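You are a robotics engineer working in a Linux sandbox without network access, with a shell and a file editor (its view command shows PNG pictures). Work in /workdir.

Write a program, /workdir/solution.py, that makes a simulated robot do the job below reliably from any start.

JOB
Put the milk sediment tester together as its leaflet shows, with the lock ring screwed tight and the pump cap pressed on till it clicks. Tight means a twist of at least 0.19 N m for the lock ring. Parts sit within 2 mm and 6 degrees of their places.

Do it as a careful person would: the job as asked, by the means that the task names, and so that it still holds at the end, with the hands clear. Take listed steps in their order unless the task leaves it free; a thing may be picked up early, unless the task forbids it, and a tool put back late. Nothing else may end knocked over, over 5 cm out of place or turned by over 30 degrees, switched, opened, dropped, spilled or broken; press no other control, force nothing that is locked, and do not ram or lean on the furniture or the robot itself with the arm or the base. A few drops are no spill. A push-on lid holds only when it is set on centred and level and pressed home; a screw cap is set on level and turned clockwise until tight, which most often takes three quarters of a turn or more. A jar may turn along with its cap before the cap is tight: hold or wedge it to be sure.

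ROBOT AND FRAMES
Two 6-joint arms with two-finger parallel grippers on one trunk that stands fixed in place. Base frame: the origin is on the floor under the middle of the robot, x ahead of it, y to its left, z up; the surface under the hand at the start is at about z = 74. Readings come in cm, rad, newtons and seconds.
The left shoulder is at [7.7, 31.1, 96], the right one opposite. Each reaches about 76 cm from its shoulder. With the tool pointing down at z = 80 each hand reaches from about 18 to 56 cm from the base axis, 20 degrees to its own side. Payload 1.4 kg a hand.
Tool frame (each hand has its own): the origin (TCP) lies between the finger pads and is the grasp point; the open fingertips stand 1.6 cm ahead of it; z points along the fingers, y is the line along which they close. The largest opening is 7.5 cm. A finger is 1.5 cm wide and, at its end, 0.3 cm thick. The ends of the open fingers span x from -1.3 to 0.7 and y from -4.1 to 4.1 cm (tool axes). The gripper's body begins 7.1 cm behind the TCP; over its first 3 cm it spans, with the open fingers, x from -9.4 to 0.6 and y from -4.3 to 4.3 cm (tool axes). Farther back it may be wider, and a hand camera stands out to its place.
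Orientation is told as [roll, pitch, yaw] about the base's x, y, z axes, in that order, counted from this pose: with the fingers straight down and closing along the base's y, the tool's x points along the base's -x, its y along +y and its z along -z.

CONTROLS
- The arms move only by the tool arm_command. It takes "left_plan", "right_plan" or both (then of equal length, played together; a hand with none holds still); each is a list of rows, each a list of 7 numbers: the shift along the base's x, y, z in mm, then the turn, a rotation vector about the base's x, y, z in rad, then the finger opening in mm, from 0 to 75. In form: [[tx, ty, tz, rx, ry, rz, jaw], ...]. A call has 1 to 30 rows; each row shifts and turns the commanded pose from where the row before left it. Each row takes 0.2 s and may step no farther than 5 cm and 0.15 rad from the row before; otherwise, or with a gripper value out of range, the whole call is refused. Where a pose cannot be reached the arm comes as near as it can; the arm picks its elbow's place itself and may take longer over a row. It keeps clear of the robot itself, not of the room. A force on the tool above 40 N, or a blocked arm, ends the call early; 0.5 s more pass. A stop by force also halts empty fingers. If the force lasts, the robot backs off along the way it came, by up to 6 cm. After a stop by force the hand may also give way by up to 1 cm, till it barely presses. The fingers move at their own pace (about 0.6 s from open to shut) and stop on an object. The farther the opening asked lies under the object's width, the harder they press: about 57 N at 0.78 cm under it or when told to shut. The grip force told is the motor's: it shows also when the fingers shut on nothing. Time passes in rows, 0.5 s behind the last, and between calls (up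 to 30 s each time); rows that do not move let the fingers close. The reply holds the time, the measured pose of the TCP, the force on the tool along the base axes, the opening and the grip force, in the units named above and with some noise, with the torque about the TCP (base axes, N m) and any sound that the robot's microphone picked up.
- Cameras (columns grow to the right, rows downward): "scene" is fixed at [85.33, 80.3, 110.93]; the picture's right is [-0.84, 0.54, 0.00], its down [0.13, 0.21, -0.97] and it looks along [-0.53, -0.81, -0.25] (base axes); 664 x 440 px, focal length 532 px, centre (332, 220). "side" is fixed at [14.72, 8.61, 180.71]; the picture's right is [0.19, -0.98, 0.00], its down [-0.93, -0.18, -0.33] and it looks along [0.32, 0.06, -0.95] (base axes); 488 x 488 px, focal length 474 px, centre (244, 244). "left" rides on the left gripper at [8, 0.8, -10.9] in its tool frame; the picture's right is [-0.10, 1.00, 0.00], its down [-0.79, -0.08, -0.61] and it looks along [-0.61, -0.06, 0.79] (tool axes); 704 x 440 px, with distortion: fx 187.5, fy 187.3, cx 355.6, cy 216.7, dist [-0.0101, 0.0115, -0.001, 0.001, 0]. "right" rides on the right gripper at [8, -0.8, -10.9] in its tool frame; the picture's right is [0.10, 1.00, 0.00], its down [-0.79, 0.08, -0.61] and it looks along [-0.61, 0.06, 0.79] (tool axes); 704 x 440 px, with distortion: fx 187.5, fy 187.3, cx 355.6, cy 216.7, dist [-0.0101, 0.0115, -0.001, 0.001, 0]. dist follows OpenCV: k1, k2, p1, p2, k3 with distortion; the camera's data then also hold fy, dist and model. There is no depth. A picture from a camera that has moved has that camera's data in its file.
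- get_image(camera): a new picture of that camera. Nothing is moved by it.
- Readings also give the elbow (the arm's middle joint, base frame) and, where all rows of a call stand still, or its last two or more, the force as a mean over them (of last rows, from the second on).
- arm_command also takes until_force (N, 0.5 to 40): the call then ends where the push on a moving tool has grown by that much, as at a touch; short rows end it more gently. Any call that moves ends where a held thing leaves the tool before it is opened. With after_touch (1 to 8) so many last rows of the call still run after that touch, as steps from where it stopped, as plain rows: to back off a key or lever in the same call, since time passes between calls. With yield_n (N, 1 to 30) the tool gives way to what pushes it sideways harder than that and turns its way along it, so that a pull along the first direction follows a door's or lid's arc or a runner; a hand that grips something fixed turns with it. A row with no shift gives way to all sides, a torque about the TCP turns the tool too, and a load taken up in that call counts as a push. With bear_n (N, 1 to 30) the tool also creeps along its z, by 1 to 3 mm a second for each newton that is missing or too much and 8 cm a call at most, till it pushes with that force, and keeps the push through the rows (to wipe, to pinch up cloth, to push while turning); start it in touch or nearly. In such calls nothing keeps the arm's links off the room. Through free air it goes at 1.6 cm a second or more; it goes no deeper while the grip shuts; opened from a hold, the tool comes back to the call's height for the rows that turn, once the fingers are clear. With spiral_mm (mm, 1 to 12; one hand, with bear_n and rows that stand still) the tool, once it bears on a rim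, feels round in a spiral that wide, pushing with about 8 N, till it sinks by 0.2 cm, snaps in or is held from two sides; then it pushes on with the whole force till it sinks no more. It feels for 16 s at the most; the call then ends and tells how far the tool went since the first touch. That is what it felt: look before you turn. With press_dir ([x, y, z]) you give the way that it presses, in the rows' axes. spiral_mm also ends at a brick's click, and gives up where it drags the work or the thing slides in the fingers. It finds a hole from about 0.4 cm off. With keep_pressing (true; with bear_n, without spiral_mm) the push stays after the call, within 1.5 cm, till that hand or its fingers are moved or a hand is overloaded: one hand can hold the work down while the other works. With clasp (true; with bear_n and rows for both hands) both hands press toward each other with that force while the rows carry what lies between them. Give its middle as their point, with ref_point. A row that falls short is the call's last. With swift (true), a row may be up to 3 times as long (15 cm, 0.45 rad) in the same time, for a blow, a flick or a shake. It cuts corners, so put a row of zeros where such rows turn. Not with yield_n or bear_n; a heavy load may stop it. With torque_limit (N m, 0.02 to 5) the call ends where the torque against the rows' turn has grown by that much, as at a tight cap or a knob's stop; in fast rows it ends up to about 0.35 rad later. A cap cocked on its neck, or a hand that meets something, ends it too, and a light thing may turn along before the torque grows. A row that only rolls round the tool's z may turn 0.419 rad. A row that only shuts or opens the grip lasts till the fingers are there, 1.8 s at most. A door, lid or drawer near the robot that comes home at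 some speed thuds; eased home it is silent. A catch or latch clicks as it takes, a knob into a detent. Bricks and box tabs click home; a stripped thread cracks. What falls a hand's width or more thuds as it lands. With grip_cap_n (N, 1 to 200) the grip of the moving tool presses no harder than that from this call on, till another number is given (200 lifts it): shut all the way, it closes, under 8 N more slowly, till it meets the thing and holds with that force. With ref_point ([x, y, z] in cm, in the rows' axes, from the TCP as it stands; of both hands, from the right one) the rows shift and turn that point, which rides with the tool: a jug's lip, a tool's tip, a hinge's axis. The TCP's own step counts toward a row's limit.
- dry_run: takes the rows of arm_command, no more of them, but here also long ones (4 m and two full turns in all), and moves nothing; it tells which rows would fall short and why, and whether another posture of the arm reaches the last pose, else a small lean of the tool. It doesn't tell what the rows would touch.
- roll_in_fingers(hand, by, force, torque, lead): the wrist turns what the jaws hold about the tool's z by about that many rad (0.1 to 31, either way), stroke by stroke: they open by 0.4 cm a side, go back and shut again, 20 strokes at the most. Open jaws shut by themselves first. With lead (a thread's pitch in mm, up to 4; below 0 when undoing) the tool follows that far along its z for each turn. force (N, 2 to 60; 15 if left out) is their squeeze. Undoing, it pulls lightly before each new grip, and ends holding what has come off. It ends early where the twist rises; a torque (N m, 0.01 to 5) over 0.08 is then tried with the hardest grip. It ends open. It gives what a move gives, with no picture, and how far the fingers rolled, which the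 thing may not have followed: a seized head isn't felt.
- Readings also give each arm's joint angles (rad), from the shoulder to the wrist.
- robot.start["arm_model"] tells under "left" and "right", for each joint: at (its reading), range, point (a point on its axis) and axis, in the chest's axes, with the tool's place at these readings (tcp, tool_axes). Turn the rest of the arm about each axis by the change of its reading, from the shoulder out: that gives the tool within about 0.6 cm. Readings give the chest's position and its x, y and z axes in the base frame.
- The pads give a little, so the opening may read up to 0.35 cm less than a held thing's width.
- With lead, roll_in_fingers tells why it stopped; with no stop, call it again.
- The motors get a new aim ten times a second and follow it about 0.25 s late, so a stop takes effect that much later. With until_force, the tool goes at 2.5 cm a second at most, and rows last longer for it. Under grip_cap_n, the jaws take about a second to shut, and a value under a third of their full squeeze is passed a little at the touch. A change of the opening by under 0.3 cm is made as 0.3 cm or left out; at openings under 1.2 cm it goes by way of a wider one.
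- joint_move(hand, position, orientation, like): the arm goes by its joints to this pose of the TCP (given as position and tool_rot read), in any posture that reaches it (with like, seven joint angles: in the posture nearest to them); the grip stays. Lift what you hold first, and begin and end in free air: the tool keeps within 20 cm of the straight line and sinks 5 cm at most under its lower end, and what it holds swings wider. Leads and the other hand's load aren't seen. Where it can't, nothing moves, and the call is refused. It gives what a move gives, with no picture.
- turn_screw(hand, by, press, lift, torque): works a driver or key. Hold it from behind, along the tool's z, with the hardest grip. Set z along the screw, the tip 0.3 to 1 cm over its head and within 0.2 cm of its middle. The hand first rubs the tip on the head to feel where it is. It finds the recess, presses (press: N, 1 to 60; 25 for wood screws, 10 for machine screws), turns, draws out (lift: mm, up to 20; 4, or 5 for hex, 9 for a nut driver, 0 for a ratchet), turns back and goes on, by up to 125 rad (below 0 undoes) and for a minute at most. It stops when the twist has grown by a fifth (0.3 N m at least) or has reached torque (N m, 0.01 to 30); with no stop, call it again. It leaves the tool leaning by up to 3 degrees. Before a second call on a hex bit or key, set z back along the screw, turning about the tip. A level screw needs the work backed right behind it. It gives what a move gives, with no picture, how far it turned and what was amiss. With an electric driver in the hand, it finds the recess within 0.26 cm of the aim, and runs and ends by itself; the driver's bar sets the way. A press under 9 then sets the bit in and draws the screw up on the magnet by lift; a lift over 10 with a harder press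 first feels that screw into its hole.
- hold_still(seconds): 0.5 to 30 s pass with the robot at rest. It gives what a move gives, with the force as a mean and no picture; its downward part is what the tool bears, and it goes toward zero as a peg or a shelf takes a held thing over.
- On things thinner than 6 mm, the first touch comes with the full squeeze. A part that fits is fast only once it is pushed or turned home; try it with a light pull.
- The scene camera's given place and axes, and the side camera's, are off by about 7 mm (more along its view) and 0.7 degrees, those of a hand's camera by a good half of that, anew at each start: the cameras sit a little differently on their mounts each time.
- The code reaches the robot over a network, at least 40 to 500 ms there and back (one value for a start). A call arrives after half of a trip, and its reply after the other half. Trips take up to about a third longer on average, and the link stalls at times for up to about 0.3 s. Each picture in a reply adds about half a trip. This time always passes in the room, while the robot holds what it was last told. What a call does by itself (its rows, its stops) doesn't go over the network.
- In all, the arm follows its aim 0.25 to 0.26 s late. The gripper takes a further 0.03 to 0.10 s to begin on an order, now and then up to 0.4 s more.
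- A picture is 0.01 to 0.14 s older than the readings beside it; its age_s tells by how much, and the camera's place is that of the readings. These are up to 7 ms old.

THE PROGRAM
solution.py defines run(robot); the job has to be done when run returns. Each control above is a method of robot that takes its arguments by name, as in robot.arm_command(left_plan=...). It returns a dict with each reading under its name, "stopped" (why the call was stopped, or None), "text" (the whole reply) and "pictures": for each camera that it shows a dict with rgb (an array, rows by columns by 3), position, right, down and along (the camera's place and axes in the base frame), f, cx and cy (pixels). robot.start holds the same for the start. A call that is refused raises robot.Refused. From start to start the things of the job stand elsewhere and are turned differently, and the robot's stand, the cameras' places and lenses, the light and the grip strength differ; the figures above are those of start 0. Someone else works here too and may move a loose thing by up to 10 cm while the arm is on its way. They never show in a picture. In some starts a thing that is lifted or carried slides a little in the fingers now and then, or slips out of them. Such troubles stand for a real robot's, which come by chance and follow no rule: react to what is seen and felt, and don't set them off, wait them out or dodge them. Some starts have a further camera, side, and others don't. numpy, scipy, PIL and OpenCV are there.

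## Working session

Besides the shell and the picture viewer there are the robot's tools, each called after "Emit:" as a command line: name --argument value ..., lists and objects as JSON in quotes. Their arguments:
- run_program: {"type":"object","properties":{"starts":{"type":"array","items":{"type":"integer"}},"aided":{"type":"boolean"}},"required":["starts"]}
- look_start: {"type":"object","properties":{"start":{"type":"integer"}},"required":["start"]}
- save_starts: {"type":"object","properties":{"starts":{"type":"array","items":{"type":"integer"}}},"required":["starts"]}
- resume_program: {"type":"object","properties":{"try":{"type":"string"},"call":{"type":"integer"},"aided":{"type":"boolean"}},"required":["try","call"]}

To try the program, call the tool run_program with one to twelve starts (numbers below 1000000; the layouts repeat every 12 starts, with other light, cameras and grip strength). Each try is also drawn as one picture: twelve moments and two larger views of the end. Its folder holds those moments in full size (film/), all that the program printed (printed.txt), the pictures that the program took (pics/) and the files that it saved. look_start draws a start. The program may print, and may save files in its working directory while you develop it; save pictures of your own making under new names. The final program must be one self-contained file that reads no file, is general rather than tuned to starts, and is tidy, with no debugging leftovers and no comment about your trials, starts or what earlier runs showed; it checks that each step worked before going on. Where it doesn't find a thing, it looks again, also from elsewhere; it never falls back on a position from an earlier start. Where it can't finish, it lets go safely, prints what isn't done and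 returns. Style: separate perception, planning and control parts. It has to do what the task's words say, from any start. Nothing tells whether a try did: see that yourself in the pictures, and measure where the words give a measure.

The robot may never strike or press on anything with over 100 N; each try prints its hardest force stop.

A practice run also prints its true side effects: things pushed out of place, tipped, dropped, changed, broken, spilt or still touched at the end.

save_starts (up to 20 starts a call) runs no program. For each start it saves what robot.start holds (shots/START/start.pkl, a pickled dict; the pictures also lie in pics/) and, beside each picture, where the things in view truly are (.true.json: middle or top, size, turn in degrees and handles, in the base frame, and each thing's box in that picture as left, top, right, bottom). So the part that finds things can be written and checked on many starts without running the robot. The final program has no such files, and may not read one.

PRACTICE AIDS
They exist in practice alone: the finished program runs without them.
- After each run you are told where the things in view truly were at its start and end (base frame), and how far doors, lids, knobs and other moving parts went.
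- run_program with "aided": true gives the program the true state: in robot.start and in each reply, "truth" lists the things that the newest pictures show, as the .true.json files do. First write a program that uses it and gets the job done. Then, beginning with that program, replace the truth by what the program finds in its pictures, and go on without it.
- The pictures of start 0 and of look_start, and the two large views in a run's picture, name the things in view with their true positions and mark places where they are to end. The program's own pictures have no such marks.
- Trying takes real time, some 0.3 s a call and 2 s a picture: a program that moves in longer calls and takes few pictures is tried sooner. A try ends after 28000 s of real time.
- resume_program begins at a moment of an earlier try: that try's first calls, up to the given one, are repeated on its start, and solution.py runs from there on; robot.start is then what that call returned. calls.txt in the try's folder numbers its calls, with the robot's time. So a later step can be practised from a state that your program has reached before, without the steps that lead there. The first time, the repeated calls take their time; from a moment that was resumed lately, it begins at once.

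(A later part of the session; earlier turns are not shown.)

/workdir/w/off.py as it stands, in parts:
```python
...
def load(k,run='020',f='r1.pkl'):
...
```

```bash
cd /workdir; cat src/f_plan.py
```

```text
# ======================================================================================
# Planning: clearances, routes, grasps and viewpoints
# ======================================================================================

def box_body(frame, low, high):
    low, high = np.array(low, float), np.array(high, float)
    return Body(Block(high - low, 0.1, 0), frame @ Pose((*(low + high)[:2] / 2, low[2])))


TRUNK = box_body(Pose(), (-30, -50, 0), (12, 50, 91))


def obstacles(place, but=None):
    """The known things, and the room that is left to whatever stands beside and behind the work place."""
    if place.foot is None:
        return [TRUNK]
    frame, left, right = place.foot.pose, place.borders[1], -place.borders[-1]
    beside = [((-40, left, 0), (40, 99, 10)), ((-40, -99, 0), (40, right, 10)), ((-40, -99, 0), (40, min(right - 4, -55), 35)),
              ((15, 33, 0), (60, 99, 28)), ((15, -99, 0), (60, -33, 28))]
    drain = box_body(frame, (4, -0.6, 0), DRAIN + (0.5, 0.6, 3.2))
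    behind = place.leaflet or box_body(frame, (12, -33, 0), (60, 33, 28))
    maybe_fitted = [Body(part.shape, place.seat_of(part)) for part in place.parts if part.pose is None and place.is_near_tester(part.last_seen)]
    return [TRUNK, drain, behind, *(box_body(frame, *box) for box in beside), *place.others(but), *maybe_fitted]


class ArmBulk:
    """An arm as an obstacle for the other one, with the berth that the robot itself keeps."""
    HAND = np.array([(-1, 0, -1, 4), (-3.5, 0, -6, 6), (-4.4, 0, -12, 5.5), (-4.4, 0, -17, 4.5), (2.5, 0, -11, 3), (8.5, 0, -11.8, 2.5)])
    BERTH = 1.5

    def __init__(self, hand, joints):
        tools = hand.errors.tool(np.atleast_2d(joints))
        links, radii = hand.arm.link_spheres(np.atleast_2d(joints) + hand.errors.values[:6])
        self.middles = np.concatenate([tools.apply(self.HAND[:, :3]), links], 1).reshape(-1, 3)
        self.radii = np.tile(np.r_[self.HAND[:, 3], radii], len(links)) + self.BERTH

    def gap(self, X):
        return (cdist(X.reshape(-1, 3), self.middles) - self.radii).min(1).reshape(X.shape[:-1])


class Space:
    """The room that an arm has, with its fingers at one opening and perhaps a part in them."""

    def __init__(self, hand, obstacles, opening, load=None, floor=BENCH):
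        self.arm, self.errors, self.tried, self.obstacles, self.floor = hand.arm, hand.errors, hand.tried, obstacles, floor
        self.spheres = Gripper(opening).spheres
        if load is not None:
            self.spheres = np.vstack([self.spheres, np.pad(load.in_hand.apply(surface_points(load.shape)), ((0, 0), (0, 1)))])

    def gaps(self, q):
        """For each row of joint angles, the gap at each sphere of the hand and the arm."""
        links, radii = self.arm.link_spheres(q + self.errors.values[:6])
        X = np.concatenate([self.errors.tool(q).apply(self.spheres[:, :3]), links], 1)
        return np.min([X[..., 2] - self.floor, *(body.gap(X) for body in self.obstacles)], 0) - np.r_[self.spheres[:, 3], radii]

    def clearance(self, q):
        return self.gaps(q).min(1)

    def over_floor(self, tools):
        """How high the hand's lowest point is over the floor, at each of the poses."""
        return (tools.apply(self.spheres[:, :3])[..., 2] - self.spheres[:, 3]).min(-1) - self.floor

    def span(self, a, b):
        """About how far the hand travels between two sets of joint angles."""
        return norm((a - b) * (45, 45, 35, 25, 20, 10), axis=-1)


def plan_route(space, start, goal):
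    """Joint angles to pass, in straight lines, on a short way to the goal that is as clear as can be had."""
    for margin, growth in ((2.0, 0.15), (1.5, 0.06), (0.7, 0.0)):
        route = route_with(space, start, goal, margin, growth)
        if route is not None:
            return route
    raise Failure("there is no clear way for the arm")


def route_with(space, start, goal, margin, growth):
    """A route that keeps the margin, or near its ends gains clearance at this rate; None if there is none."""
    ends = space.errors.tool(np.array([start, goal]))
    rise, back, end = combinations([0, 3, 7, 13, 20], [0, 3, 7, 13], [0, 1])
    vias = ends[end].shifted(np.outer(rise, UP) + back[:, None] * unit((space.arm.base - ends.p[end]) * (1, 1, 0)))
    swivel, reach, tilt = combinations(np.linspace(start[0], goal[0], 3), [24, 34], deg([10, 40]))
    homes = Pose(space.arm.base + reach[:, None] * level(swivel) + UP * (BENCH + 26), tool_axes(swivel, tilt))
    nodes = np.vstack([space.errors.readings_for(vias[rise + back > 0]), space.errors.readings_for(homes)])
    nodes = np.vstack([start, goal, nodes[space.arm.leeway(nodes) > deg(2)]])
    at_ends = space.clearance(nodes[:2]) - 0.2

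    def clear(q):
        growing = [gap + growth * space.span(q, at) for gap, at in zip(at_ends, nodes)]
        return space.clearance(q) >= np.minimum(margin, np.minimum(*growing))

    nodes = nodes[clear(nodes)]
    costs, checked = space.span(nodes[:, None], nodes) + 4, set()
    while True:
        lengths, before = dijkstra(costs, indices=0, return_predecessors=True)
        if not np.isfinite(lengths[1]):
            return None
        path = [1]
        while path[0]:
            path.insert(0, before[path[0]])
        legs = [leg for leg in zip(path, path[1:]) if leg not in checked]
        if not legs:
            return nodes[path[1:]]
        for a, b in legs:
            checked.add((a, b))
            if not clear(np.linspace(nodes[a], nodes[b], 2 + int(costs[a, b] / 1.5))).all():
                costs[a, b] = costs[b, a] = np.inf
                break


def way_out(tool):
    """The direction in which open fingers leave a part."""
    return unit(UP - tool.axis)


def access(tools, rise):
    """Shifts from a tool's pose at a part along the ways in and out: with open fingers, and up with the part."""
    return [0 * UP, 3 * way_out(tools), 6 * way_out(tools), *np.outer(np.linspace(3, rise, 1 + int(rise / 5)), UP)]


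def awkwardness(space, tools, shifts, allowance=0.15):
    """How ill each pose suits the arm, counting the poses shifted from it too; infinite if it won't do."""
    q = np.array([space.errors.readings_for(tools.shifted(shift)) for shift in shifts])
    leeway = space.arm.leeway(q).min(0)
    cost = 3 * (1 - leeway / deg(16)).clip(min=0) ** 2 + 0.5 * (q[0, :, 4] - np.pi / 2) ** 2 + 0.15 * q[0, :, 5] ** 2
    cost[(leeway < deg(3)) | (space.over_floor(tools) < -allowance)] = np.inf
    for pose in space.tried:
        cost += 1.5 * np.exp(-((tools.p - pose.p) ** 2).sum(1) / 9 - 4 * ((tools.R - pose.R) ** 2).sum((1, 2)))
    tips = np.flatnonzero(space.spheres[:, 2] > -0.5)
    near, far = np.full((2, len(cost)), 9.0)
    for stage in q:
        rows = np.flatnonzero(np.isfinite(cost))
        gaps = space.gaps(stage[rows])
        near[rows] = np.minimum(near[rows], gaps[:, tips].min(1))
        far[rows] = np.minimum(far[rows], np.delete(gaps, tips, 1).min(1))
        cost[np.minimum(near, far) < -allowance] = np.inf
    return cost + 6 * (0.25 - near).clip(min=0) + 3 * (1 - far / 1.2).clip(min=0) ** 2


class Holds:
    """The ways to hold a part: tool poses in its frame, by kind (rows) and by azimuth (columns)."""
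    ANGLES = deg([-90, -75, -60, -45, -30, -20, -10, 0, 10, 20, 25, 30, 35, 40, 45, 50, 53, 56, 59, 62, 66, 70, 75, 80, 90])
    INVERTED_ANGLES = deg([-78, -66, -55, -45, -35, 0, 20, 30, 40, 50, 56, 66, 78])
    SHALLOW_ANGLES = deg([-120, -105, -90, -75, -60, -45, 45, 60, 75, 90, 105])
    BALL_ANGLES = deg([-135, -110, -90, -65, -40, 0, 25, 45, 60, 75, 90, 100, 110, 120, 130, 138])
    BALL_SKEWS = deg([0, 12, -12, 24, -24, 36, -36, 48, -48])  # of the line along which the fingers close, out of square with the axis
    AZIMUTHS = deg(np.arange(0, 360, 10))

    def __init__(self, part):
        grip, shape = part.grip, part.shape
        self.opening = min(grip.width + 1.5, 7.5)
        tools, angles = [self.tools_at(self.ANGLES, grip.depth, grip.low)], [self.ANGLES]
        if grip.low_inverted is not None:
            inverted = Pose(UP * shape.height, axis_rot(0, np.pi))
            tools.append(inverted @ self.tools_at(self.INVERTED_ANGLES, grip.depth, grip.low_inverted))
            angles.append(np.pi - self.INVERTED_ANGLES)
        costs = [((angle - deg(grip.angle)) / deg(25)) ** 2 for angle in angles]
        if shape is BARREL:  # shallow holds, for when it lies far out and a finger has to slant in under it
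            tools.append(self.tools_at(self.SHALLOW_ANGLES, 0.3, 5))
            costs.append(np.full(len(self.SHALLOW_ANGLES), 25))
        if shape.ball:
            skews, slants = combinations(self.BALL_SKEWS, self.BALL_ANGLES)
            R = axis_rot(2, self.AZIMUTHS) @ (axis_rot(0, skews) @ tool_axes(0, slants))[:, None]
            tools.append(Pose(UP * shape.ball[1] - times(R, (-0.1, 0, 0.9)), R))
            costs.append(20 + 10 * np.abs(skews))
        self.tools = Pose(np.concatenate([t.p for t in tools]), np.concatenate([t.R for t in tools]))
        spheres = Gripper(self.opening).spheres
        room = (shape.gap(self.tools[:, 0].apply(spheres[:, :3])) - spheres[:, 3]).min(1)
        if shape is BARREL:  # the flange is wider than the tube, and must stay out of the fingers
            flange = times(self.tools.R[:, 0].swapaxes(1, 2), 0.6 * UP - self.tools.p[:, 0])
            room = np.minimum(room, (flange @ Gripper.GRASP[:3, :3].T - Gripper.GRASP[:3, 3]).max(1) - 1.8)
        self.costs = np.where(room > 0, np.concatenate(costs), np.inf)

    @classmethod
    def tools_at(cls, angles, depth, low, azimuths=None):
        azimuths = cls.AZIMUTHS if azimuths is None else azimuths
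        angle, azimuth = np.meshgrid(angles, azimuths, indexing="ij")
        inset = np.where(angle > 0, np.clip(0.6 * np.cos(angle) ** 2, depth, 2 * depth), 0.6)
        point = Gripper.CORNER - inset[..., None] * (1, 0, 0) - (0, 0, depth)
        height = low + depth * np.cos(angle) + inset * np.abs(np.sin(angle))
        R = tool_axes(azimuth, angle)
        return Pose(height[..., None] * UP - times(R, point), R)

    def rate(self, space, pose, rise, kinds=None):
        """The awkwardness of each hold with the part at this pose, where it must also move up by rise."""
        costs = np.full(self.tools.p.shape[:2], np.inf)
        kinds = np.isfinite(self.costs if kinds is None else self.costs + kinds)
        tools = pose @ self.tools[kinds]
        tools = Pose(tools.p.reshape(-1, 3), tools.R.reshape(-1, 3, 3))
        costs[kinds] = (awkwardness(space, tools, access(tools, rise)) + 4 * tools.R[:, 2, 1] ** 2).reshape(-1, len(self.AZIMUTHS))
        return costs


@dataclasses.dataclass
class Transfer:
    """One carry of a part: by which hand, how held, and to its seat or else to a stage."""
    hand: object
    opening: float
    hold: Pose
    stage: Pose = None
    cost: float = 0.0


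def entry_rise(place, part):
    """How far over its seat a part begins its way down."""
    gate = part.gates[0]
    return {other.shape: other.seat for other in place.parts}.get(gate.mate, 0) + gate.height + 2.5 - part.seat


def crowding(hand, tools):
    """A cost for tool poses at the tester that leave the other hand no good view from the side."""
    wanted = heading_of(tools.p - hand.arm.base) - hand.side * deg(15)
    return 2 * wrapped(heading_of(tools.R[..., 1]) - np.pi / 2 - wanted) ** 2


def blindness(space, part, tools, place):
    """A cost for tool poses from which other things hide the part from the hand's camera."""
    eyes = (tools @ space.errors.mount).p
    points = part.pose.apply(part.probes[::3] + 0.2 * UP)
    hidden = np.zeros((len(points), *eyes.shape[:-1]), bool)
    for (k, point), thing in itertools.product(enumerate(points), place.others(part)):
        if thing.gap(point) < 15:
            hidden[k] |= thing.hides(eyes.reshape(-1, 3), point).reshape(eyes.shape[:-1])
    return 1.5 * hidden.mean(0) ** 2


def best_transfer(place, part, hands, later=None):
    """The best way to take a part to its seat, or to a stage from which there is a better one.

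    With later, the work place as it will be at the part's turn, it is taken to a stage in any case.
    """
    holds, seat, then = Holds(part), place.seat_of(part), later or place
    spaces = [Space(hand, obstacles(place, but=part), holds.opening) for hand in hands]
    picks = np.array([holds.rate(space, part.pose, 3) + blindness(space, part, part.pose @ holds.tools, place) for space in spaces])
    seats = np.array([holds.rate(Space(hand, obstacles(then, but=part), holds.opening), seat, entry_rise(then, part))
                      + crowding(hand, seat @ holds.tools) for hand in hands])
    seats -= min(seats.min(), 1e9)

    def best(starts, ends, stage=None):
        costs = starts.min(2) + ends.min(2) + holds.costs * (1 if stage is None else 0.1)
        h, kind = np.unravel_index(costs.argmin(), costs.shape)
        return Transfer(hands[h], holds.opening, holds.tools[kind, starts[h, kind].argmin()], stage, costs[h, kind])

    options = [] if later else [best(picks, seats)]
    if later or options[0].cost > 6:
        useful = np.minimum(*(np.where(costs < costs.min() + 3, 0, np.inf) for costs in (picks.min(2), seats.min(2) + holds.costs)))
        for stage in stages(place, part, hands):
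            there = np.array([holds.rate(space, stage, 3, kinds) for space, kinds in zip(spaces, useful)])
            options.append(best(picks, there, stage))
            options[-1].cost += best(there, seats).cost + 4 + 0.02 * norm(stage.p - part.pose.p) - 0.5 * min(options[-1].cost, 6)
    return min(options, key=lambda option: option.cost, default=Transfer(None, 0, None, cost=np.inf))


def plan_transfer(place, hands):
    """The part to move next, and how. One that lies on the tester, or that it would shut in, is moved away beforehand."""
    part = place.next_part
    for waiting in place.parts[:place.parts.index(part):-1]:
        if place.is_on_tester(waiting):
            return waiting, best_transfer(place, waiting, hands, place.at_turn_of(waiting))
    if part.shape is BARREL:
        for waiting in place.parts[place.parts.index(part) + 1:]:
            later = place.at_turn_of(waiting)
            cost = best_transfer(later, waiting, hands).cost
            if cost > 8 and (early := best_transfer(place, waiting, hands, later)).cost < cost - 2:
                return waiting, early
    return part, best_transfer(place, part, hands)


def plan_setting(space, hand, part, goals, rise):
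    """The tool pose that best sets a held part at one of the goals, turned anyhow about its own axis; or just over it."""
    spins = axis_rot(2, deg(np.arange(0, 360, 5)))
    options = [goal @ Pose(np.zeros((len(spins), 3)), spins) @ part.in_hand.inverse for goal in goals]
    tools = Pose(np.vstack([o.p for o in options]), np.vstack([o.R for o in options]))
    drops = (-space.over_floor(tools) - 0.1).clip(0, 2)
    tools = tools.shifted(np.outer(drops, UP))
    costs = awkwardness(space, tools, access(tools, rise), 0.35) + 4 * tools.R[:, 2, 1] ** 2 + crowding(hand, tools) + 4 * drops
    if not np.isfinite(costs.min()):
        raise Failure("it can't be set down as it is held")
    return tools[costs.argmin()]


def free_spots(place, part):
    """Spots on the bench with room for the part and a hand round it, the roomiest first."""
    spots = place.foot.pose.apply(np.array(combinations(np.arange(-14, 3, 2), np.arange(-26, 27, 2), [0])).T)
    room = np.min([body.gap(spots + UP * z) for body in obstacles(place, but=part) for z in (0.3, 2.5)], 0)
    order = np.argsort(-np.minimum(room, 9) + 0.05 * norm(spots - part.pose.p, axis=1))
    return spots[order][room[order] > part.shape.radius + 2]


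def on_bench(shape, spot, axis):
    """The pose in which a shape with its axis this way touches the bench at a spot."""
    body = Body(shape, Pose(spot - 0.5 * shape.height * axis, rot_between(UP, axis)))
    return body.pose.shifted(UP * (BENCH - lowest(body)))


def stages(place, part, hands):
    """Poses in which the part could be laid down for a new hold."""
    spots = free_spots(place, part)
    for hand in hands:
        near = spots[np.abs(norm((spots - hand.arm.base)[:, :2], axis=1) - 36) < 6]
        for spot in near[:1]:
            radial = heading_of(spot - hand.arm.base)
            for axis in (UP, *level(radial + deg([0, 45, -45, 90, -90, 180]))):
                if axis[2] or part.shape.height > 2:
                    yield on_bench(part.shape, spot, axis)


def plan_viewpoint(space, probe, targets, scene, distances, elevations, across=None):
    """Joint angles from which the hand's camera sees the targets well; if asked, at right angles to a heading."""
    azimuth, elevation, distance, pan, dip = combinations(deg(np.arange(-135, 136, 15)), deg(elevations), distances,
                                                          deg([-40, -20, 0, 20, 40]), deg([12, 26]))
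    eyes = targets.mean(0) + distance[:, None] * (np.outer(np.sin(elevation), UP) - np.cos(elevation)[:, None] * level(azimuth))
    R = tool_axes(azimuth + pan, np.pi / 2 - elevation - dip)
    tools = Pose(eyes - R @ space.errors.mount.p, R)
    q = space.errors.readings_for(tools)
    leeway = space.arm.leeway(q)
    cost = 0.12 * distance + 2 * np.abs(elevation - deg(elevations[0])) + (1 - leeway / deg(15)).clip(min=0) ** 2 + 0.3 * (q[:, 4] - np.pi / 2) ** 2
    if across is not None:
        cost += 3 * np.cos(azimuth - across) ** 2
    order = np.argsort(cost)
    order = order[leeway[order] > deg(4)]
    order = order[space.clearance(q[order]) > 1.5][:40]
    if not len(order):
        raise Failure("there is no place to look from")
    for k in order:
        probe.pose = tools[k] @ space.errors.mount
        cost[k] += 4 * (1 - probe.sees(targets, scene).mean())
    return q[order[cost[order].argmin()]]


def plan_touch(place, part, point, hands):
    """The hand, and its pose, with which to touch a point of a part from above."""
    R = tool_axes(*combinations(deg(np.arange(-120, 121, 15)), deg([12, 22, 32, 42])))
    tools = Pose(point - R @ Gripper.TIP, R)
    costs = np.array([awkwardness(Space(hand, obstacles(place, but=part), 0), tools, [UP, 5 * UP]) for hand in hands])
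    if not np.isfinite(costs.min()):
        raise Failure("there is no way to reach it")
    h, k = np.unravel_index(costs.argmin(), costs.shape)
    return hands[h], tools[k]


def plan_strokes(place, ring, hands):
    """The hand for screwing the ring, and its poses along a stroke with the ring at z = 0."""
    headings, best = deg(np.arange(130, -131, -5)), (np.inf,)
    for hand, tilt in itertools.product(hands, deg([63, 66, 69])):
        space = Space(hand, obstacles(place, but=ring), 7.5)
        tools = Holds.tools_at([tilt], 0.9, 2.7, headings)[0].shifted(place.foot.pose.p)
        costs = awkwardness(space, tools.shifted(UP * ring.seat), [0 * UP, UP])
        for count in (21, 17, 13, 9):
            worst = np.lib.stride_tricks.sliding_window_view(costs, count).max(1)
            k = worst.argmin()
            best = min(best, (worst[k] + 40 / count, hand, tools[k:k + count]), key=first)
    if not np.isfinite(best[0]):
        raise Failure("there is no room to turn it")
    return best[1:]


def plan_press(place, cap, hands):
    """The hold on the cap with which a push down asks least of the soft wrist."""
    holds, best = Holds(cap), (np.inf,)
    for hand in hands:
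        costs = holds.rate(Space(hand, obstacles(place, but=cap), holds.opening), cap.pose, 3)
        for index in zip(*np.nonzero(np.isfinite(costs[:len(Holds.ANGLES)]) & (Holds.ANGLES[:, None] > deg(28)))):
            q = hand.errors.readings_for(cap.pose @ holds.tools[index])
            levers = hand.arm.jacobian(q + hand.errors.values[:6], cap.pose.p)[2]
            cost = costs[index] + 0.5 * np.abs(levers[3:]).max()
            best = min(best, (cost, Transfer(hand, holds.opening, holds.tools[index])), key=first)
    if not np.isfinite(best[0]):
        raise Failure("there is no way to take hold of it")
    return best[1]
```

```bash
cd /workdir; cat src/g_control.py; cat w/hooks.py; awk '$2>900 && $2<1130' runs/062_start272/calls.txt | awk '{printf "%s:%s:%s ", $1,$2,substr($4,1,4)}'; echo; ls runs/062_start272/pics | sed -n '1,4p;300,310p'
```

```text
# ======================================================================================
# Control: the robot's hands
# ======================================================================================

STILL = np.zeros(6)


class Link:
    """The line to the robot. It keeps the latest readings and what has been heard."""

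    def __init__(self, robot):
        self.robot, self.readings, self.sounds = robot, robot.start, []

    def call(self, name, **arguments):
        try:
            reply = getattr(self.robot, name)(**arguments)
        except self.robot.Refused as refusal:
            raise Failure(f"the robot refused {name}: {refusal}") from None
        self.sounds += [line for line in reply["text"].splitlines() if line.startswith("heard")]
        if "left_position" in reply:
            self.readings = reply
        return reply

    def rest(self, seconds=0.5):
        self.call("hold_still", seconds=seconds)

    def tool(self, name):
        roll, pitch, yaw = self.readings[name + "_tool_rot"]
        return Pose(self.readings[name + "_position"], tool_axes(yaw, -pitch, roll))


def paced(arm, curve, speed):
    """Joint angles for the rows of a move along a curve that starts and ends gently; speed is in cm a row."""
    curve = np.vstack([np.linspace(a, b, 6, endpoint=False) for a, b in zip(curve, curve[1:])] + [curve[-1]])
    tools = arm.forward(curve)
    steps = np.array([tools[k + 1].minus(tools[k]) for k in range(len(curve) - 1)])
    effort = np.maximum(norm(steps[:, :3], axis=1) / speed, norm(steps[:, 3:], axis=1) / min(0.11, 0.06 * speed))
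    effort = np.r_[0, np.cumsum(effort + 1e-9)]
    n = int(np.ceil(effort[-1])) + (2 if effort[-1] > 2 else 0)
    pace = np.minimum(np.minimum(np.arange(n) + 1, n - np.arange(n)), 3)
    at = np.r_[0, np.cumsum(pace)] / pace.sum() * effort[-1]
    return np.stack([np.interp(at, effort, joint) for joint in curve.T], 1)


class Hand:
    """One arm with its gripper and camera. Poses are true ones; joints are as the robot reads them."""
    BACKLASH = deg([0.18, 0, 0, 0, 0.2, 0])  # how far a link trails its motor
    SLIM = 1.5  # the opening at which idle fingers are least in the way

    def __init__(self, link, name):
        start = link.readings
        self.link, self.name, self.side = link, name, 1 if name == "left" else -1
        self.arm = Arm(start["arm_model"][name], np.array(start["chest position"]))
        self.first_shot = start["pictures"][name], link.tool(name), self.opening
        self.stated_mount = link.tool(name).inverse @ View(start["pictures"][name]).pose
        self.errors = ArmErrors(self.arm, self.stated_mount)
        self.jaw, self.slack, self.asked = 7.5, np.zeros(6), np.zeros(3)
        self.motors, self.heeded = self.arm.inverse(link.tool(name)), start
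        self.other = self.load = None
        self.tried = []  # poses that it has worked from on the present part; another attempt prefers others

    def reading(self, what):
        return np.array(self.link.readings[f"{self.name}_{what}"], float)

    @property
    def opening(self):
        return float(self.reading("opening"))

    def heed(self, tool):
        """Take in a new reading of the tool's pose."""
        motors = self.arm.inverse(tool)
        self.slack = (self.slack + motors - self.motors).clip(-self.BACKLASH, self.BACKLASH)
        self.motors, self.heeded = motors, self.link.readings

    @property
    def joints(self):
        if self.heeded is not self.link.readings:
            self.heed(self.link.tool(self.name))
        return self.motors - self.slack

    @property
    def pose(self):
        return self.errors.tool(self.joints)

    @property
    def strain(self):
        """How far the command is ahead of the tool; only its changes mean something."""
        return self.asked - self.link.tool(self.name).p

    def picture(self):
        picture = self.link.call("get_image", camera=self.name)["pictures"][self.name]
        self.heed(self.link.tool(self.name))
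        self.heed(View(picture).pose @ self.stated_mount.inverse)
        return picture

    def view(self, picture=None):
        other = Body(Gripper(self.other.opening), self.other.pose)
        return HandView(picture or self.picture(), self.errors, self.joints, Gripper(self.opening), [other])

    def calibrate_camera(self):
        self.set_jaw(self.SLIM)
        self.errors.mount = camera_mount([self.first_shot, (self.picture(), self.arm.forward(self.motors), self.opening)])

    def command(self, steps, **options):
        """Shift and turn the commanded pose by these steps. Gives the reason of a stop, if there is one."""
        self.asked = self.asked + np.sum(steps, 0)[:3]
        rows = [[*(10 * step[:3]).tolist(), *step[3:].tolist(), 10 * self.jaw] for step in np.array(steps)]
        for k in range(0, len(rows), 30):
            stopped = self.link.call("arm_command", **{self.name + "_plan": rows[k:k + 30]}, **options)["stopped"]
            if stopped:
                return stopped

    def steps(self, curve, speed):
        poses = self.arm.forward(paced(self.arm, curve, speed))
        return [poses[k + 1].minus(poses[k]) for k in range(len(poses.p) - 1)]

    def run_free(self, steps):
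        """Make a move on which nothing should stop the hand, and in which it should keep what it holds."""
        stopped = self.command([*steps, STILL, STILL])
        if self.load is not None and not self.holds(self.load):
            raise Failure("it slipped out of the fingers")
        if stopped:
            raise Failure(f"the {self.name} arm was stopped: {stopped}")

    def move(self, curve, speed=3.0):
        self.run_free(self.steps(np.vstack([self.joints, curve]), speed))

    def glide(self, goal, speed=1.0):
        """Move the tool to a pose in a straight line."""
        start = self.pose
        step = goal.minus(start)
        shares = np.linspace(0, 1, 2 + int(norm(step[:3]) / 2))[1:]
        self.move([self.errors.readings_for(start.stepped(share * step)) for share in shares], speed)

    def settle(self, goal, tolerance):
        """Correct the command, against the joints' friction and sag, until the readings show the tool at the goal."""
        if norm(goal.p - self.pose.p) > 0.8 or norm(goal.minus(self.pose)[3:]) > 0.05:
            self.glide(goal)
        easy = self.strain
        for _ in range(10):
            miss = goal.minus(self.pose)
            askew = norm(miss[3:]) > 0.014
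            if not askew and (np.abs(miss[:3]) < tolerance).all():
                return
            if norm(self.strain - easy) > 1.6:
                self.shift(easy - self.strain)
                raise Failure("something is in the hand's way")
            self.run_free([miss * np.repeat([0.85, askew], 3) / max(1, norm(miss[:3]), 10 * norm(miss[3:]))])
        if (self.strain - easy)[2] < -0.3:
            self.shift(easy - self.strain)

    def sink(self, point, rim, depth, play):
        """Lower a point of the tool to depth under the middle of a rim, in short steps that keep it in line.

        It gives up gently at whatever is in the way, and takes its weight off that again.
        """
        start, easy, waits, bent = self.pose, self.strain, 0, False
        for _ in range(40):
            offset, lag = self.pose.apply(point) - rim, (easy - self.strain)[2]
            bent = norm(self.pose.minus(start)[3:]) > deg(1.4)  # the soft wrist is the first to give way
            if offset[2] < 0.04 - depth or lag > 0.75 or bent:
                break
            wait = 0 < offset[2] < 0.3 and norm(offset[:2]) > play and waits < 5
            down = 0 if wait else min(0.13 + 0.25 * abs(offset[2]), 0.6, offset[2] + depth + 0.06) + 0.3 * max(lag, 0)
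            self.shift(np.r_[-0.65 * offset[:2], -down])
            waits += wait
            if (self.pose.apply(point) - rim)[2] < offset[2] - 0.1:
                easy = self.strain
        if bent or (easy - self.strain)[2] > 0.5:
            self.shift(easy - self.strain - 0.1 * UP)

    def lift(self, height):
        """Raise the tool straight up, by the readings: a centimetre of the command may go in overcoming friction."""
        goal = self.pose.p[2] + height
        for _ in range(5):
            if self.pose.p[2] < goal - 0.05:
                self.shift(UP * min(goal + 0.3 - self.pose.p[2], 0.8))

    def shift(self, step):
        self.run_free([np.r_[step, 0, 0, 0]])

    def await_fingers(self):
        for _ in range(10):
            before = self.opening
            self.link.rest()
            if abs(self.opening - before) < 0.03:
                break

    def set_jaw(self, opening):
        opening = float(min(opening, 7.5))
        if abs(opening - self.jaw) > 0.01:
            options = {"grip_cap_n": 20} if opening < self.jaw else {}
            self.jaw = opening
            self.command([STILL] * 3, **options)
            self.await_fingers()

    def shut(self, force):
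        self.jaw = 0.0
        self.command([STILL] * 5, grip_cap_n=force)
        self.await_fingers()

    def twist(self, axis_point):
        """The torque on the tool about an upright axis through this point, in N m."""
        lever = (self.pose.p - axis_point) / 100
        return (self.reading("ft_torque") + np.cross(lever, self.reading("wrist_force")))[2]

    def holds_by_tips(self, part):
        return part.overhang(self.opening) > 0.4

    def holds(self, part):
        return -0.8 < self.opening - part.grip.width < 0.35
# development hooks, executed in the namespace of the solution
import pickle as _pk, io as _io, time as _time, os as _os, traceback as _tb
np.set_printoptions(precision=2,suppress=True,linewidth=200)
_G=globals()
class _P(_pk.Pickler):
    def persistent_id(s,o):
        if isinstance(o,type) and _G.get(o.__name__) is o: return ('g',o.__name__)
        if id(o) in _CONST: return ('g',_CONST[id(o)])
        if isinstance(o,np.ndarray) and o.ndim==3 and o.shape[0]>300:
            return ('pic',_PICS.get(_sig(o))) if o.dtype==np.uint8 else ('drop',0)
        if o is _S.get('robot') and o is not None: return ('robot',0)
    def reducer_override(s,o):
        if isinstance(o,Gripper): return Gripper,(o.half*2,)
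        if isinstance(o,View): return _new,(type(o),),{k:v for k,v in o.__dict__.items() if k not in('image','field','features')}
        if type(o).__name__ in _G and _G[type(o).__name__] is type(o): return _new,(type(o),),o.__dict__
        return NotImplemented
def _new(c): return object.__new__(c)
class _U(_pk.Unpickler):
    def persistent_load(s,p):
        if p[0]=='g': return _G[p[1]]
        if p[0]=='pic': return cv2.imread(p[1])[:,:,::-1].copy() if p[1] else None
        if p[0]=='robot': return _S.get('robot')
_CONST={id(v):k for k,v in list(_G.items()) if isinstance(v,(Turned,Group,Colour)) or k=='_new'}
_PICS={};_S={'truth':{},'calls':0,'n':0}
def _sig(a): return hash(a[::16,::16].tobytes())
def _dumps(o): f=_io.BytesIO();_P(f).dump(o);return f.getvalue()
def _loads(b): return _U(_io.BytesIO(b)).load()
def _log(*a):
    _print('[%d %.0fs]'%(_S['calls'],_S['A'].link.readings['time']),*a,file=_S.setdefault('log',None) or _S.__setitem__('log',open('log.txt','w')) or _S['log'],flush=True)
import builtins as _bi
_print=_bi.print
def _both(*a):
    e=__import__('sys').exc_info()[1]
    if e is not None and not isinstance(e,(Failure,DeadEnd,_Done)): a=(*a,'BUG',_tb.format_exc())
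    _log(*a);_print('[%d]'%_S['calls'],*a,flush=True)
def _err(part):
    t=_S['truth'].get(part.name)
    if t is None or part.pose is None: return ''
    P=_S['A'].place;s=' est-true %s tilt %.0f/%s'%(np.round((part.middle-t['centre']-_S.get('bias',0))*10,1),np.degrees(angle_between(part.pose.axis,UP)),t.get('tilt'))
    return s
def _wrap(cls,name,after=None,snap=False,before=None):
    f=getattr(cls,name)
    def g(self,*a,**k):
        if before: before(self,*a,**k)
        if snap:
            _S['n']+=1;_pk.dump((_S['n'],name,_dumps((self,a,k)),dict(_S['truth'])),_S['snap']);_S['snap'].flush()
        r=f(self,*a,**k)
        if after: after(r,self,*a,**k)
        return r
    setattr(cls,name,g)
def _install_hooks():
    def call(r,link,name,**k):
        _S['calls']+=1
        if _time.process_time()>900: _both('CPU LIMIT');raise _Done()
        for t in r.get('truth') or []: _S['truth'][t['name']]=t
        if name=='get_image':
            c=k['camera'];_os.makedirs('im',exist_ok=True);fn=_os.path.abspath('im/%d_%s.png'%(_S['calls'],c));rgb=r['pictures'][c]['rgb'];cv2.imwrite(fn,rgb[:,:,::-1],[cv2.IMWRITE_PNG_COMPRESSION,1]);_PICS[_sig(rgb)]=fn
        if r.get('stopped'): _log('STOP',r['stopped'][:90])
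        for l in r['text'].splitlines():
            if l.startswith('heard'): _log(l)
        _pk.dump((_S['calls'],name,k,{a:b for a,b in r.items() if a not in('pictures','truth','text')}),_S['rec'])
    _wrap(Link,'call',call)
    def off(P,part): return '%s'%np.round((part.pose.p-P.seat_of(part).p)*10,1)
    _wrap(WorkPlace,'calibrate',lambda r,P,v:_log('#%d calibrate'%_S['n'],r and P.foot.pose.p,P.leaflet is not None),True)
    _wrap(WorkPlace,'search',lambda r,P,p,v,*a:_log('#%d search'%_S['n'],p.name,len(v),'%.2f'%r[0],r[1] and r[1].p,_err(p)),True)
    _wrap(WorkPlace,'track',lambda r,P,p,v,*a,**k:_log('#%d track'%_S['n'],p.name,r,'%.2f'%p.merit(v,P.others(p)),_err(p)),True)
    def held(r,P,p,v):
        t=_S['truth'].get(p.name);tr=''
        if t: tr='true off %s'%np.round((np.array(t['centre'])-UP*(p.shape.height/2+p.seat)-_S['foot'](P))*10,1)
        _log('#%d held'%_S['n'],p.name[:6],'%.2f'%(r and p.merit(v,P.others(p))),'off',off(P,p),'tilt %.1f/%s'%(np.degrees(angle_between(p.pose.axis,UP)),t and t.get('tilt')),tr if len(v)>1 else _err(p),'in hand',p.in_hand and p.in_hand.p)
    _wrap(WorkPlace,'track_held',held,True)
    _wrap(WorkPlace,'inspect',held if 0 else lambda r,P,p,v:held(r,P,p,v),True)
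    def foot(P):
        c=P.foot.pose.p.copy();c[2]=74
        if abs(heading_of(P.foot.pose.R[:,0]))<0.1: c[:2]=np.round(c[:2])
        return c
    _S['foot']=foot
    def tr(part,r):
        if r.hand is None or not np.isfinite(r.cost): return
        g=part.pose@r.hold;_log('PLAN',part.name,'cost %.1f'%r.cost,r.hand.name,'hd %.0f tilt %.0f'%(np.degrees(heading_of(g.R[:,1]))-90,np.degrees(angle_between(g.axis,-UP))),'stage',r.stage and r.stage.p)
    f=_G['plan_transfer']
    def pt(*a): r=f(*a);tr(*r);return r
    _G['plan_transfer']=pt
    _wrap(Hand,'shut',lambda r,h,f:_log('shut',h.name,h.opening,*(['ring %.2f'%(_S['A'].place.parts[5].pose.p[2]-BENCH)] if h.load is None else [])))
    _wrap(WorkPlace,'check_stack',before=lambda P,v:P.stack and _log('top merit %.2f'%P.stack[-1].merit(v,P.others(P.stack[-1]))))
    def ck(A):
        part=A.place.next_part;tag='%s%s'%(part.name.split()[0],'F' if part in A.place.stack else '');_log('==== checkpoint',tag)
        open('ck_%d.pkl'%_S['calls'],'wb').write(_pk.dumps((_dumps(A),_S['calls'],_S['truth'],_PICS)))
    _wrap(Assembler,'advance',before=ck)
    _wrap(Assembler,'wind_up',lambda r,A,h,arc,p,t:_log('wind_up',r,'need %.2f'%t,'got %.2f'%h.twist(p)))
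    if '_extra_hooks' in _G: _extra_hooks()
def _run(robot,resume=None):
    _G['print']=_both;_install_hooks();_S.update(robot=robot,snap=open('snaps.pkl','wb'),rec=open('rec.pkl','wb'));t0=_time.time()
    for t in robot.start.get('truth') or []: _S['truth'][t['name']]=t
    if resume:
        b,_S['calls'],tr,pics=_pk.load(open(resume,'rb'));_PICS.update(pics);_S['truth']={**tr,**_S['truth']};A=_loads(b)
        for h in A.hands: _PICS[_sig(h.first_shot[0]['rgb'])]=[v for v in pics.values() if v.endswith('0_%s.png'%h.name)][0]
        fresh={p.name:p for p in parts_in_order()}
        for p in A.place.parts:
            for k in('grip','gates','clarity','core','probes','colour'): setattr(p,k,getattr(fresh[p.name],k))
            p.__dict__.setdefault('to_fasten',p.shape in(LOCK,CAP))
        for p in A.place.parts: p.__dict__.setdefault('doubt',.6);p.__dict__.setdefault('tolerance',fresh[p.name].tolerance)
        for h in A.hands: h.__dict__.setdefault('tried',[]);h.__dict__.setdefault('asked',np.zeros(3))
        _c=_os.path.dirname(resume)+'/clutter.npy';A.place.__dict__.setdefault('clutter',np.load(_c) if _os.path.exists(_c) else np.zeros((0,3)))
        A.place.__dict__.setdefault('borders',{1:39.,-1:39.})
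        A.__dict__.setdefault('futile_searches',0)
        A.__dict__.setdefault('random',np.random.default_rng(0))
        Assembler.survey=lambda s:None
    else:
        _os.makedirs('im',exist_ok=True)
        for c in HANDS:
            fn=_os.path.abspath('im/0_%s.png'%c);rgb=robot.start['pictures'][c]['rgb'];cv2.imwrite(fn,rgb[:,:,::-1]);_PICS[_sig(rgb)]=fn
        A=Assembler(robot)
    _S['A']=A
    try: A.run()
    except _Done: pass
    except Exception: _tb.print_exc(file=__import__('sys').stdout)
    if _S['truth'] and A.place.foot is not None:
        _both('TRUE off',*['%s %s'%(p.name[:4],np.round((np.array(_S['truth'][p.name]['centre'])-UP*(p.shape.height/2+p.seat)-_S['foot'](A.place))*10).astype(int)) for p in A.place.parts if p.name in _S['truth']])
    _S['rec'].flush();_both('END real %.0fs cpu %.0fs stack %d'%(_time.time()-t0,_time.process_time(),len(A.place.stack)))
class _Done(BaseException): pass
546:907.2:arm_ 547:908.9:arm_ 548:910.4:hold 549:912.2:arm_ 550:914.8:arm_ 551:916.2:hold 552:916.7:get_ 553:919.9:arm_ 554:921.4:arm_ 555:922.8:hold 556:923.2:get_ 557:926.2:arm_ 558:927.7:arm_ 559:929.2:hold 560:929.6:get_ 561:933.2:arm_ 562:934.6:hold 563:937.1:arm_ 564:937.6:get_ 565:941.0:arm_ 566:943.4:arm_ 567:948.5:arm_ 568:949.9:hold 569:950.3:get_ 570:950.9:get_ 571:952.1:get_ 572:952.8:get_ 573:955.8:arm_ 574:957.3:arm_ 575:958.8:arm_ 576:960.3:arm_ 577:961.8:arm_ 578:963.3:arm_ 579:963.7:get_ 580:964.4:get_ 581:967.4:arm_ 582:968.9:arm_ 583:970.4:arm_ 584:971.9:arm_ 585:973.4:arm_ 586:973.8:get_ 587:974.4:get_ 588:977.6:arm_ 589:979.2:arm_ 590:980.7:arm_ 591:982.2:arm_ 592:983.8:arm_ 593:985.3:arm_ 594:985.7:get_ 595:986.3:get_ 596:989.3:arm_ 597:989.7:get_ 598:990.3:get_ 599:993.1:arm_ 600:993.5:get_ 601:994.1:get_ 602:997.2:arm_ 603:998.6:hold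 604:1000.2:arm_ 605:1002.5:arm_ 606:1003.9:hold 607:1004.3:get_ 608:1004.9:get_ 609:1011.9:arm_ 610:1013.7:arm_ 611:1015.1:hold 612:1016.9:arm_ 613:1019.8:arm_ 614:1021.2:hold 615:1021.7:get_ 616:1025.1:arm_ 617:1026.5:hold 618:1026.9:get_ 619:1029.9:arm_ 620:1031.3:hold 621:1031.7:get_ 622:1033.9:arm_ 623:1035.4:arm_ 624:1036.8:hold 625:1037.2:get_ 626:1039.4:arm_ 627:1040.9:hold 628:1041.3:get_ 629:1044.8:arm_ 630:1046.3:hold 631:1048.8:arm_ 632:1049.2:get_ 633:1053.6:arm_ 634:1055.5:arm_ 635:1056.9:hold 636:1058.5:arm_ 637:1060.8:arm_ 638:1064.7:arm_ 639:1070.1:arm_ 640:1071.5:hold 641:1071.9:get_ 642:1077.5:arm_ 643:1081.4:arm_ 644:1082.8:hold 645:1087.8:arm_ 646:1089.3:hold 647:1089.7:get_ 648:1095.8:arm_ 649:1101.2:arm_ 650:1103.5:arm_ 651:1104.9:hold 652:1105.3:get_ 653:1108.2:arm_ 654:1113.6:arm_ 655:1118.1:arm_ 656:1119.5:hold 657:1120.0:get_ 
000_left.json
000_left.png
000_right.json
000_right.png
568_left.png
575_right.json
575_right.png
576_left.json
576_left.png
579_right.json
579_right.png
580_left.json
580_left.png
583_right.json
583_right.png
```

```bash
cd /workdir/runs/062_start272; ls pics | grep png | sed -n '168,195p' | tr '\n' ' '; cat > /tmp/m.py <<'E'
import sys,cv2,numpy as np,json
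fs=sys.argv[2:]
ims=[]
for f in fs:
    im=cv2.imread(f);im=cv2.resize(im,(528,330));cv2.putText(im,f.split('/')[-1],(5,20),0,.6,(0,255,255),2);ims.append(im)
while len(ims)%3: ims.append(ims[0]*0)
cv2.imwrite(sys.argv[1],np.vstack([np.hstack(ims[i:i+3]) for i in range(0,len(ims),3)]))
E
for f in pics/6[234]*_*.json; do python3 -c "
import json,sys;j=json.load(open('$f'));print('$f',j['position'],j['along'])"; done
```

```text
625_left.png 632_right.png 633_left.png 639_right.png 640_left.png 648_right.png 649_left.png 651_right.png 652_left.png 654_right.png 655_left.png 661_right.png 662_left.png 669_right.png 672_right.png 675_right.png 680_right.png 683_right.png 687_right.png 696_left.png 702_right.png 708_left.png 713_right.png 717_left.png 722_right.png 726_left.png 730_right.png 735_left.png pics/622_left.json [47.26, 11.28, 92.56] [0.938, -0.3454, 0.0316]
pics/623_right.json [45.92, -13.25, 96.86] [0.7547, 0.656, -0.0062]
pics/624_right.json [45.93, -13.25, 96.86] [0.7547, 0.656, -0.0062]
pics/625_left.json [47.26, 11.27, 92.57] [0.9379, -0.3455, 0.0319]
pics/632_right.json [45.69, -13.16, 94.03] [0.7529, 0.658, -0.0095]
pics/633_left.json [47.28, 11.23, 92.57] [0.9377, -0.3458, 0.0328]
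pics/639_right.json [45.78, -13.07, 93.24] [0.7526, 0.6585, -0.0066]
pics/640_left.json [47.3, 11.24, 92.6] [0.9377, -0.3459, 0.033]
pics/648_right.json [45.71, -13.09, 93.21] [0.7526, 0.6585, 0.0016]
pics/649_left.json [47.31, 11.21, 92.6] [0.9376, -0.346, 0.0336]
```

```bash
cd /workdir/runs/062_start272; python3 /tmp/m.py /workdir/w/a.png pics/{669_right,672_right,675_right,680_right,683_right,687_right,696_left,702_right,708_left}.png; for n in 669 672 675 680 683 687 702; do python3 -c "
import json,sys;j=json.load(open('pics/${n}_right.json'));print('$n',j['position'],j['along'])"; done; ls film
```

```text
669 [30.09, -19.9, 83.78] [0.8881, 0.4127, 0.2022]
672 [31.24, -19.46, 80.19] [0.8949, 0.3873, 0.2217]
675 [32.72, -18.77, 77.93] [0.8946, 0.3886, 0.2207]
680 [32.65, -18.63, 77.75] [0.8937, 0.3899, 0.2218]
683 [32.59, -18.53, 77.76] [0.8929, 0.3909, 0.2235]
687 [31.77, -18.93, 80.08] [0.9006, 0.3934, 0.1848]
702 [49.04, -15.89, 93.38] [0.9248, 0.3513, -0.1463]
00_0s.png
01_49s.png
02_119s.png
03_219s.png
04_340s.png
05_523s.png
06_755s.png
07_933s.png
08_1156s.png
09_1521s.png
10_1903s.png
11_2317s.png
```

View /workdir/w/a.png

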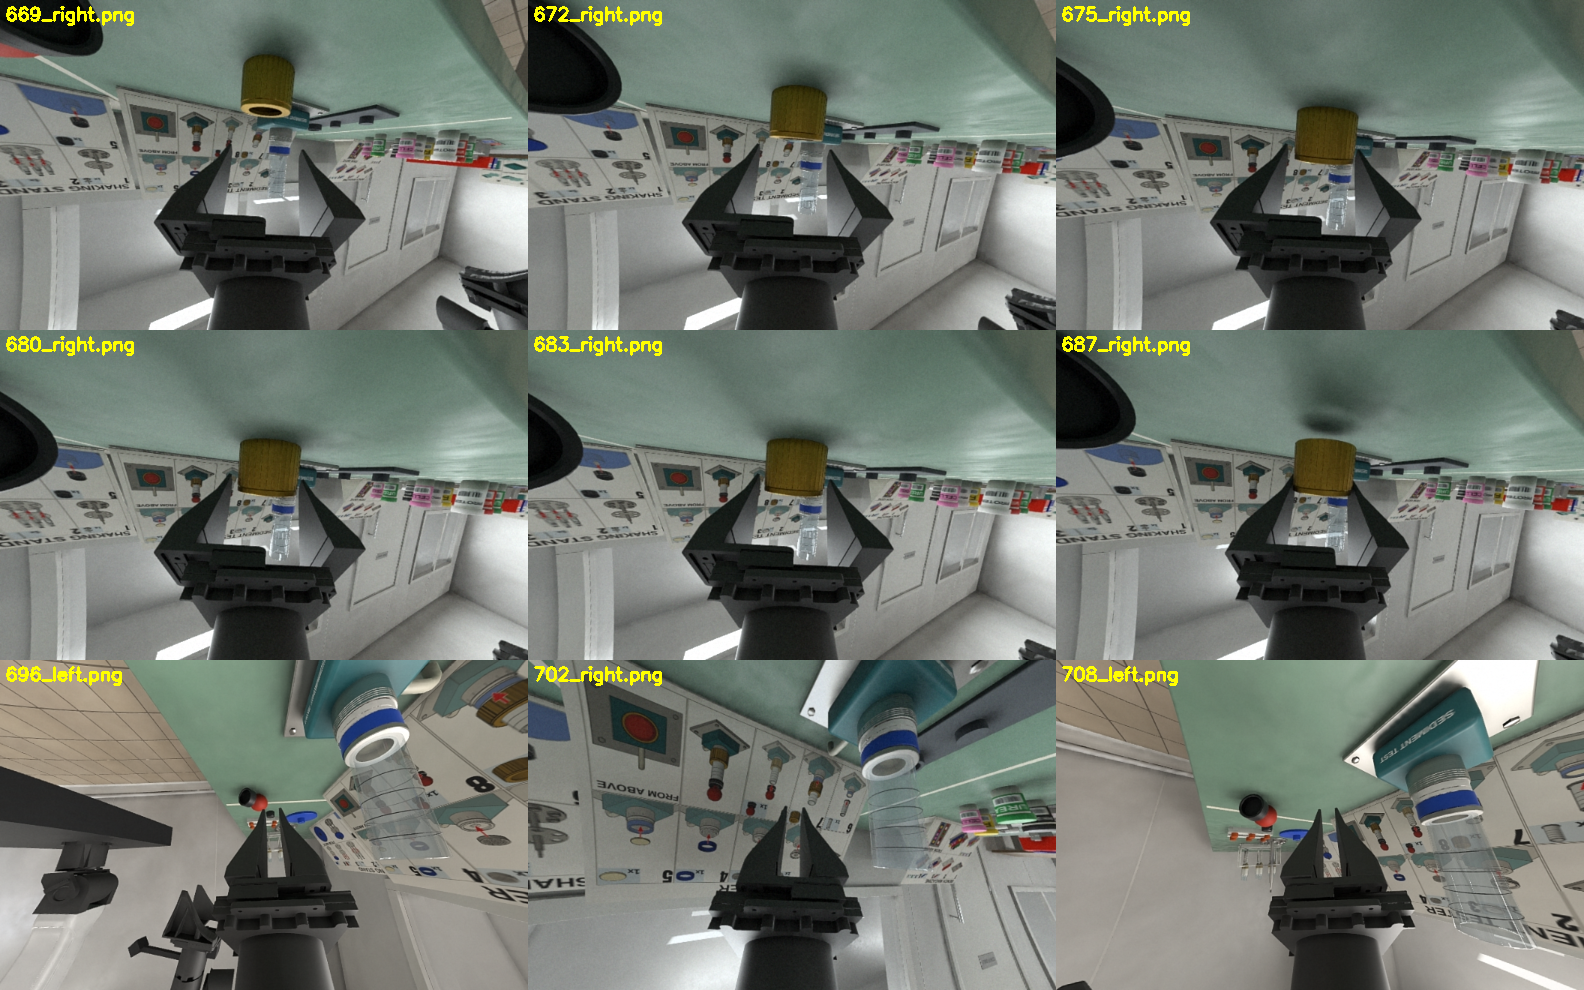

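```bash
cd /workdir; ls runs | sed 's/_start.*//' | uniq -c | awk '{printf "%s(%s) ",$2,$1}'; echo; grep -l "slipped" runs/*/log.txt | wc -l; grep -h "STOP" runs/*/log.txt | sed 's/^\[[^]]*\] //' | cut -c1-60 | sed 's/[0-9.]\+/N/g' | sort | uniq -c | sort -rn | head; f=$(grep -l "slipped" runs/056*/log.txt | head -1); grep -n -B6 -A14 "slipped" $f | cut -c1-190 | head -40; du -sh runs; df -h /workdir | tail -1
```

```text
002(1) 003(1) 004(1) 005(1) 006(1) 007(1) 008(1) 009(1) 010(1) 011(1) 012(1) 013(1) 014(1) 015(1) 016(1) 017(1) 018(1) 019(2) 020(12) 021(3) 022(1) 023(1) 024(1) 025(1) 026(2) 027(1) 028(1) 029(1) 030(1) 031(4) 032(4) 033(12) 034(1) 035(1) 036(1) 037(4) 038(1) 039(1) 040(1) 041(1) 042(1) 043(6) 044(2) 045(8) 046(12) 047(1) 048(1) 049(1) 050(1) 051(1) 052(1) 053(1) 054(11) 055(1) 056(11) 057(1) 058(1) 059(1) 060(1) 061(1) 062(12) 
22
     17 STOP stopped in row N (right hand): the held thing left the 
     11 STOP stopped in row N (left hand): the held thing left the t
      8 STOP stopped in row N (left hand): the torque grew by the a
      2 STOP stopped in row N (right hand): the force on the tool pa
      2 STOP stopped in row N (left hand): the held thing left the 
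      1 STOP stopped in row N (right hand): the held thing left the
      1 STOP stopped in row N (left hand): the torque grew by the am
      1 STOP stopped in row N (left hand): the arm was blocked; the 
125-[659 1144s] PLAN pump cap cost 6.7 left hd -23 tilt 51 stage [33.44 14.62 76.45]
126-[667 1165s] #82 track pump cap True 1.15  est-true [-5.6  0.1 -0.9] tilt 89/89
127-[671 1172s] #83 track pump cap True 1.15  est-true [-7.3  0.9 -0.1] tilt 90/89
128-[676 1180s] #84 track pump cap True 0.89  est-true [-6.4  1.2 -0.9] tilt 90/89
129-[678 1185s] shut left 4.8
130-[679 1188s] STOP stopped in row 7 (left hand): the held thing left the tool; the commanded pose is now the 
131:[679 1188s] pump cap: it slipped out of the fingers
132-[679 1188s] ==== checkpoint pump
133-[695 1224s] #85 search pump cap 2 1.10 [58.98 -6.6  76.32]  est-true [-6.2 -0.3 -0.5] tilt 90/89
134-[695 1224s] ==== checkpoint pump
135-[695 1224s] PLAN pump cap cost 9.0 right hd 41 tilt 52 stage [ 44.12 -23.34  76.45]
136-[700 1236s] #86 track pump cap True 0.76  est-true [-6.7  0.4 -0.7] tilt 90/89
137-[704 1242s] #87 track pump cap True 0.63  est-true [-6.2  0.7 -0.9] tilt 90/89
138-[714 1257s] #88 track pump cap True 0.62  est-true [-7.   2.  -1.8] tilt 90/90
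139-[718 1262s] #89 track pump cap True 0.63  est-true [-7.3  1.1 -1.3] tilt 91/90
140-[727 1274s] #90 track pump cap True 0.60  est-true [-7.6 -0.6 -1.1] tilt 91/90
141-[734 1286s] shut right 5.02
142-[736 1289s] #91 held pump c 0.61 off [  69.6   39.  -157.4] tilt 87.9/92  est-true [-3.5  3.3 -3.4] tilt 88/92 in hand [3.32 3.85 1.31]
143-[741 1304s] #92 held pump c 1.08 off [ -70.9 -135.1 -111.2] tilt 95.9/96  est-true [-7.4 -0.2  2.2] tilt 96/96 in hand [3.63 3.95 0.15]
144-[743 1308s] #93 held pump c 1.10 off [ -72.4 -134.4 -143.1] tilt 97.6/98  est-true [-5.9  1.8  0.1] tilt 98/98 in hand [3.52 4.03 0.31]
145-[748 1317s] ==== checkpoint pump
15G	runs
/dev/vda        252G   18G   65G  22% /
```

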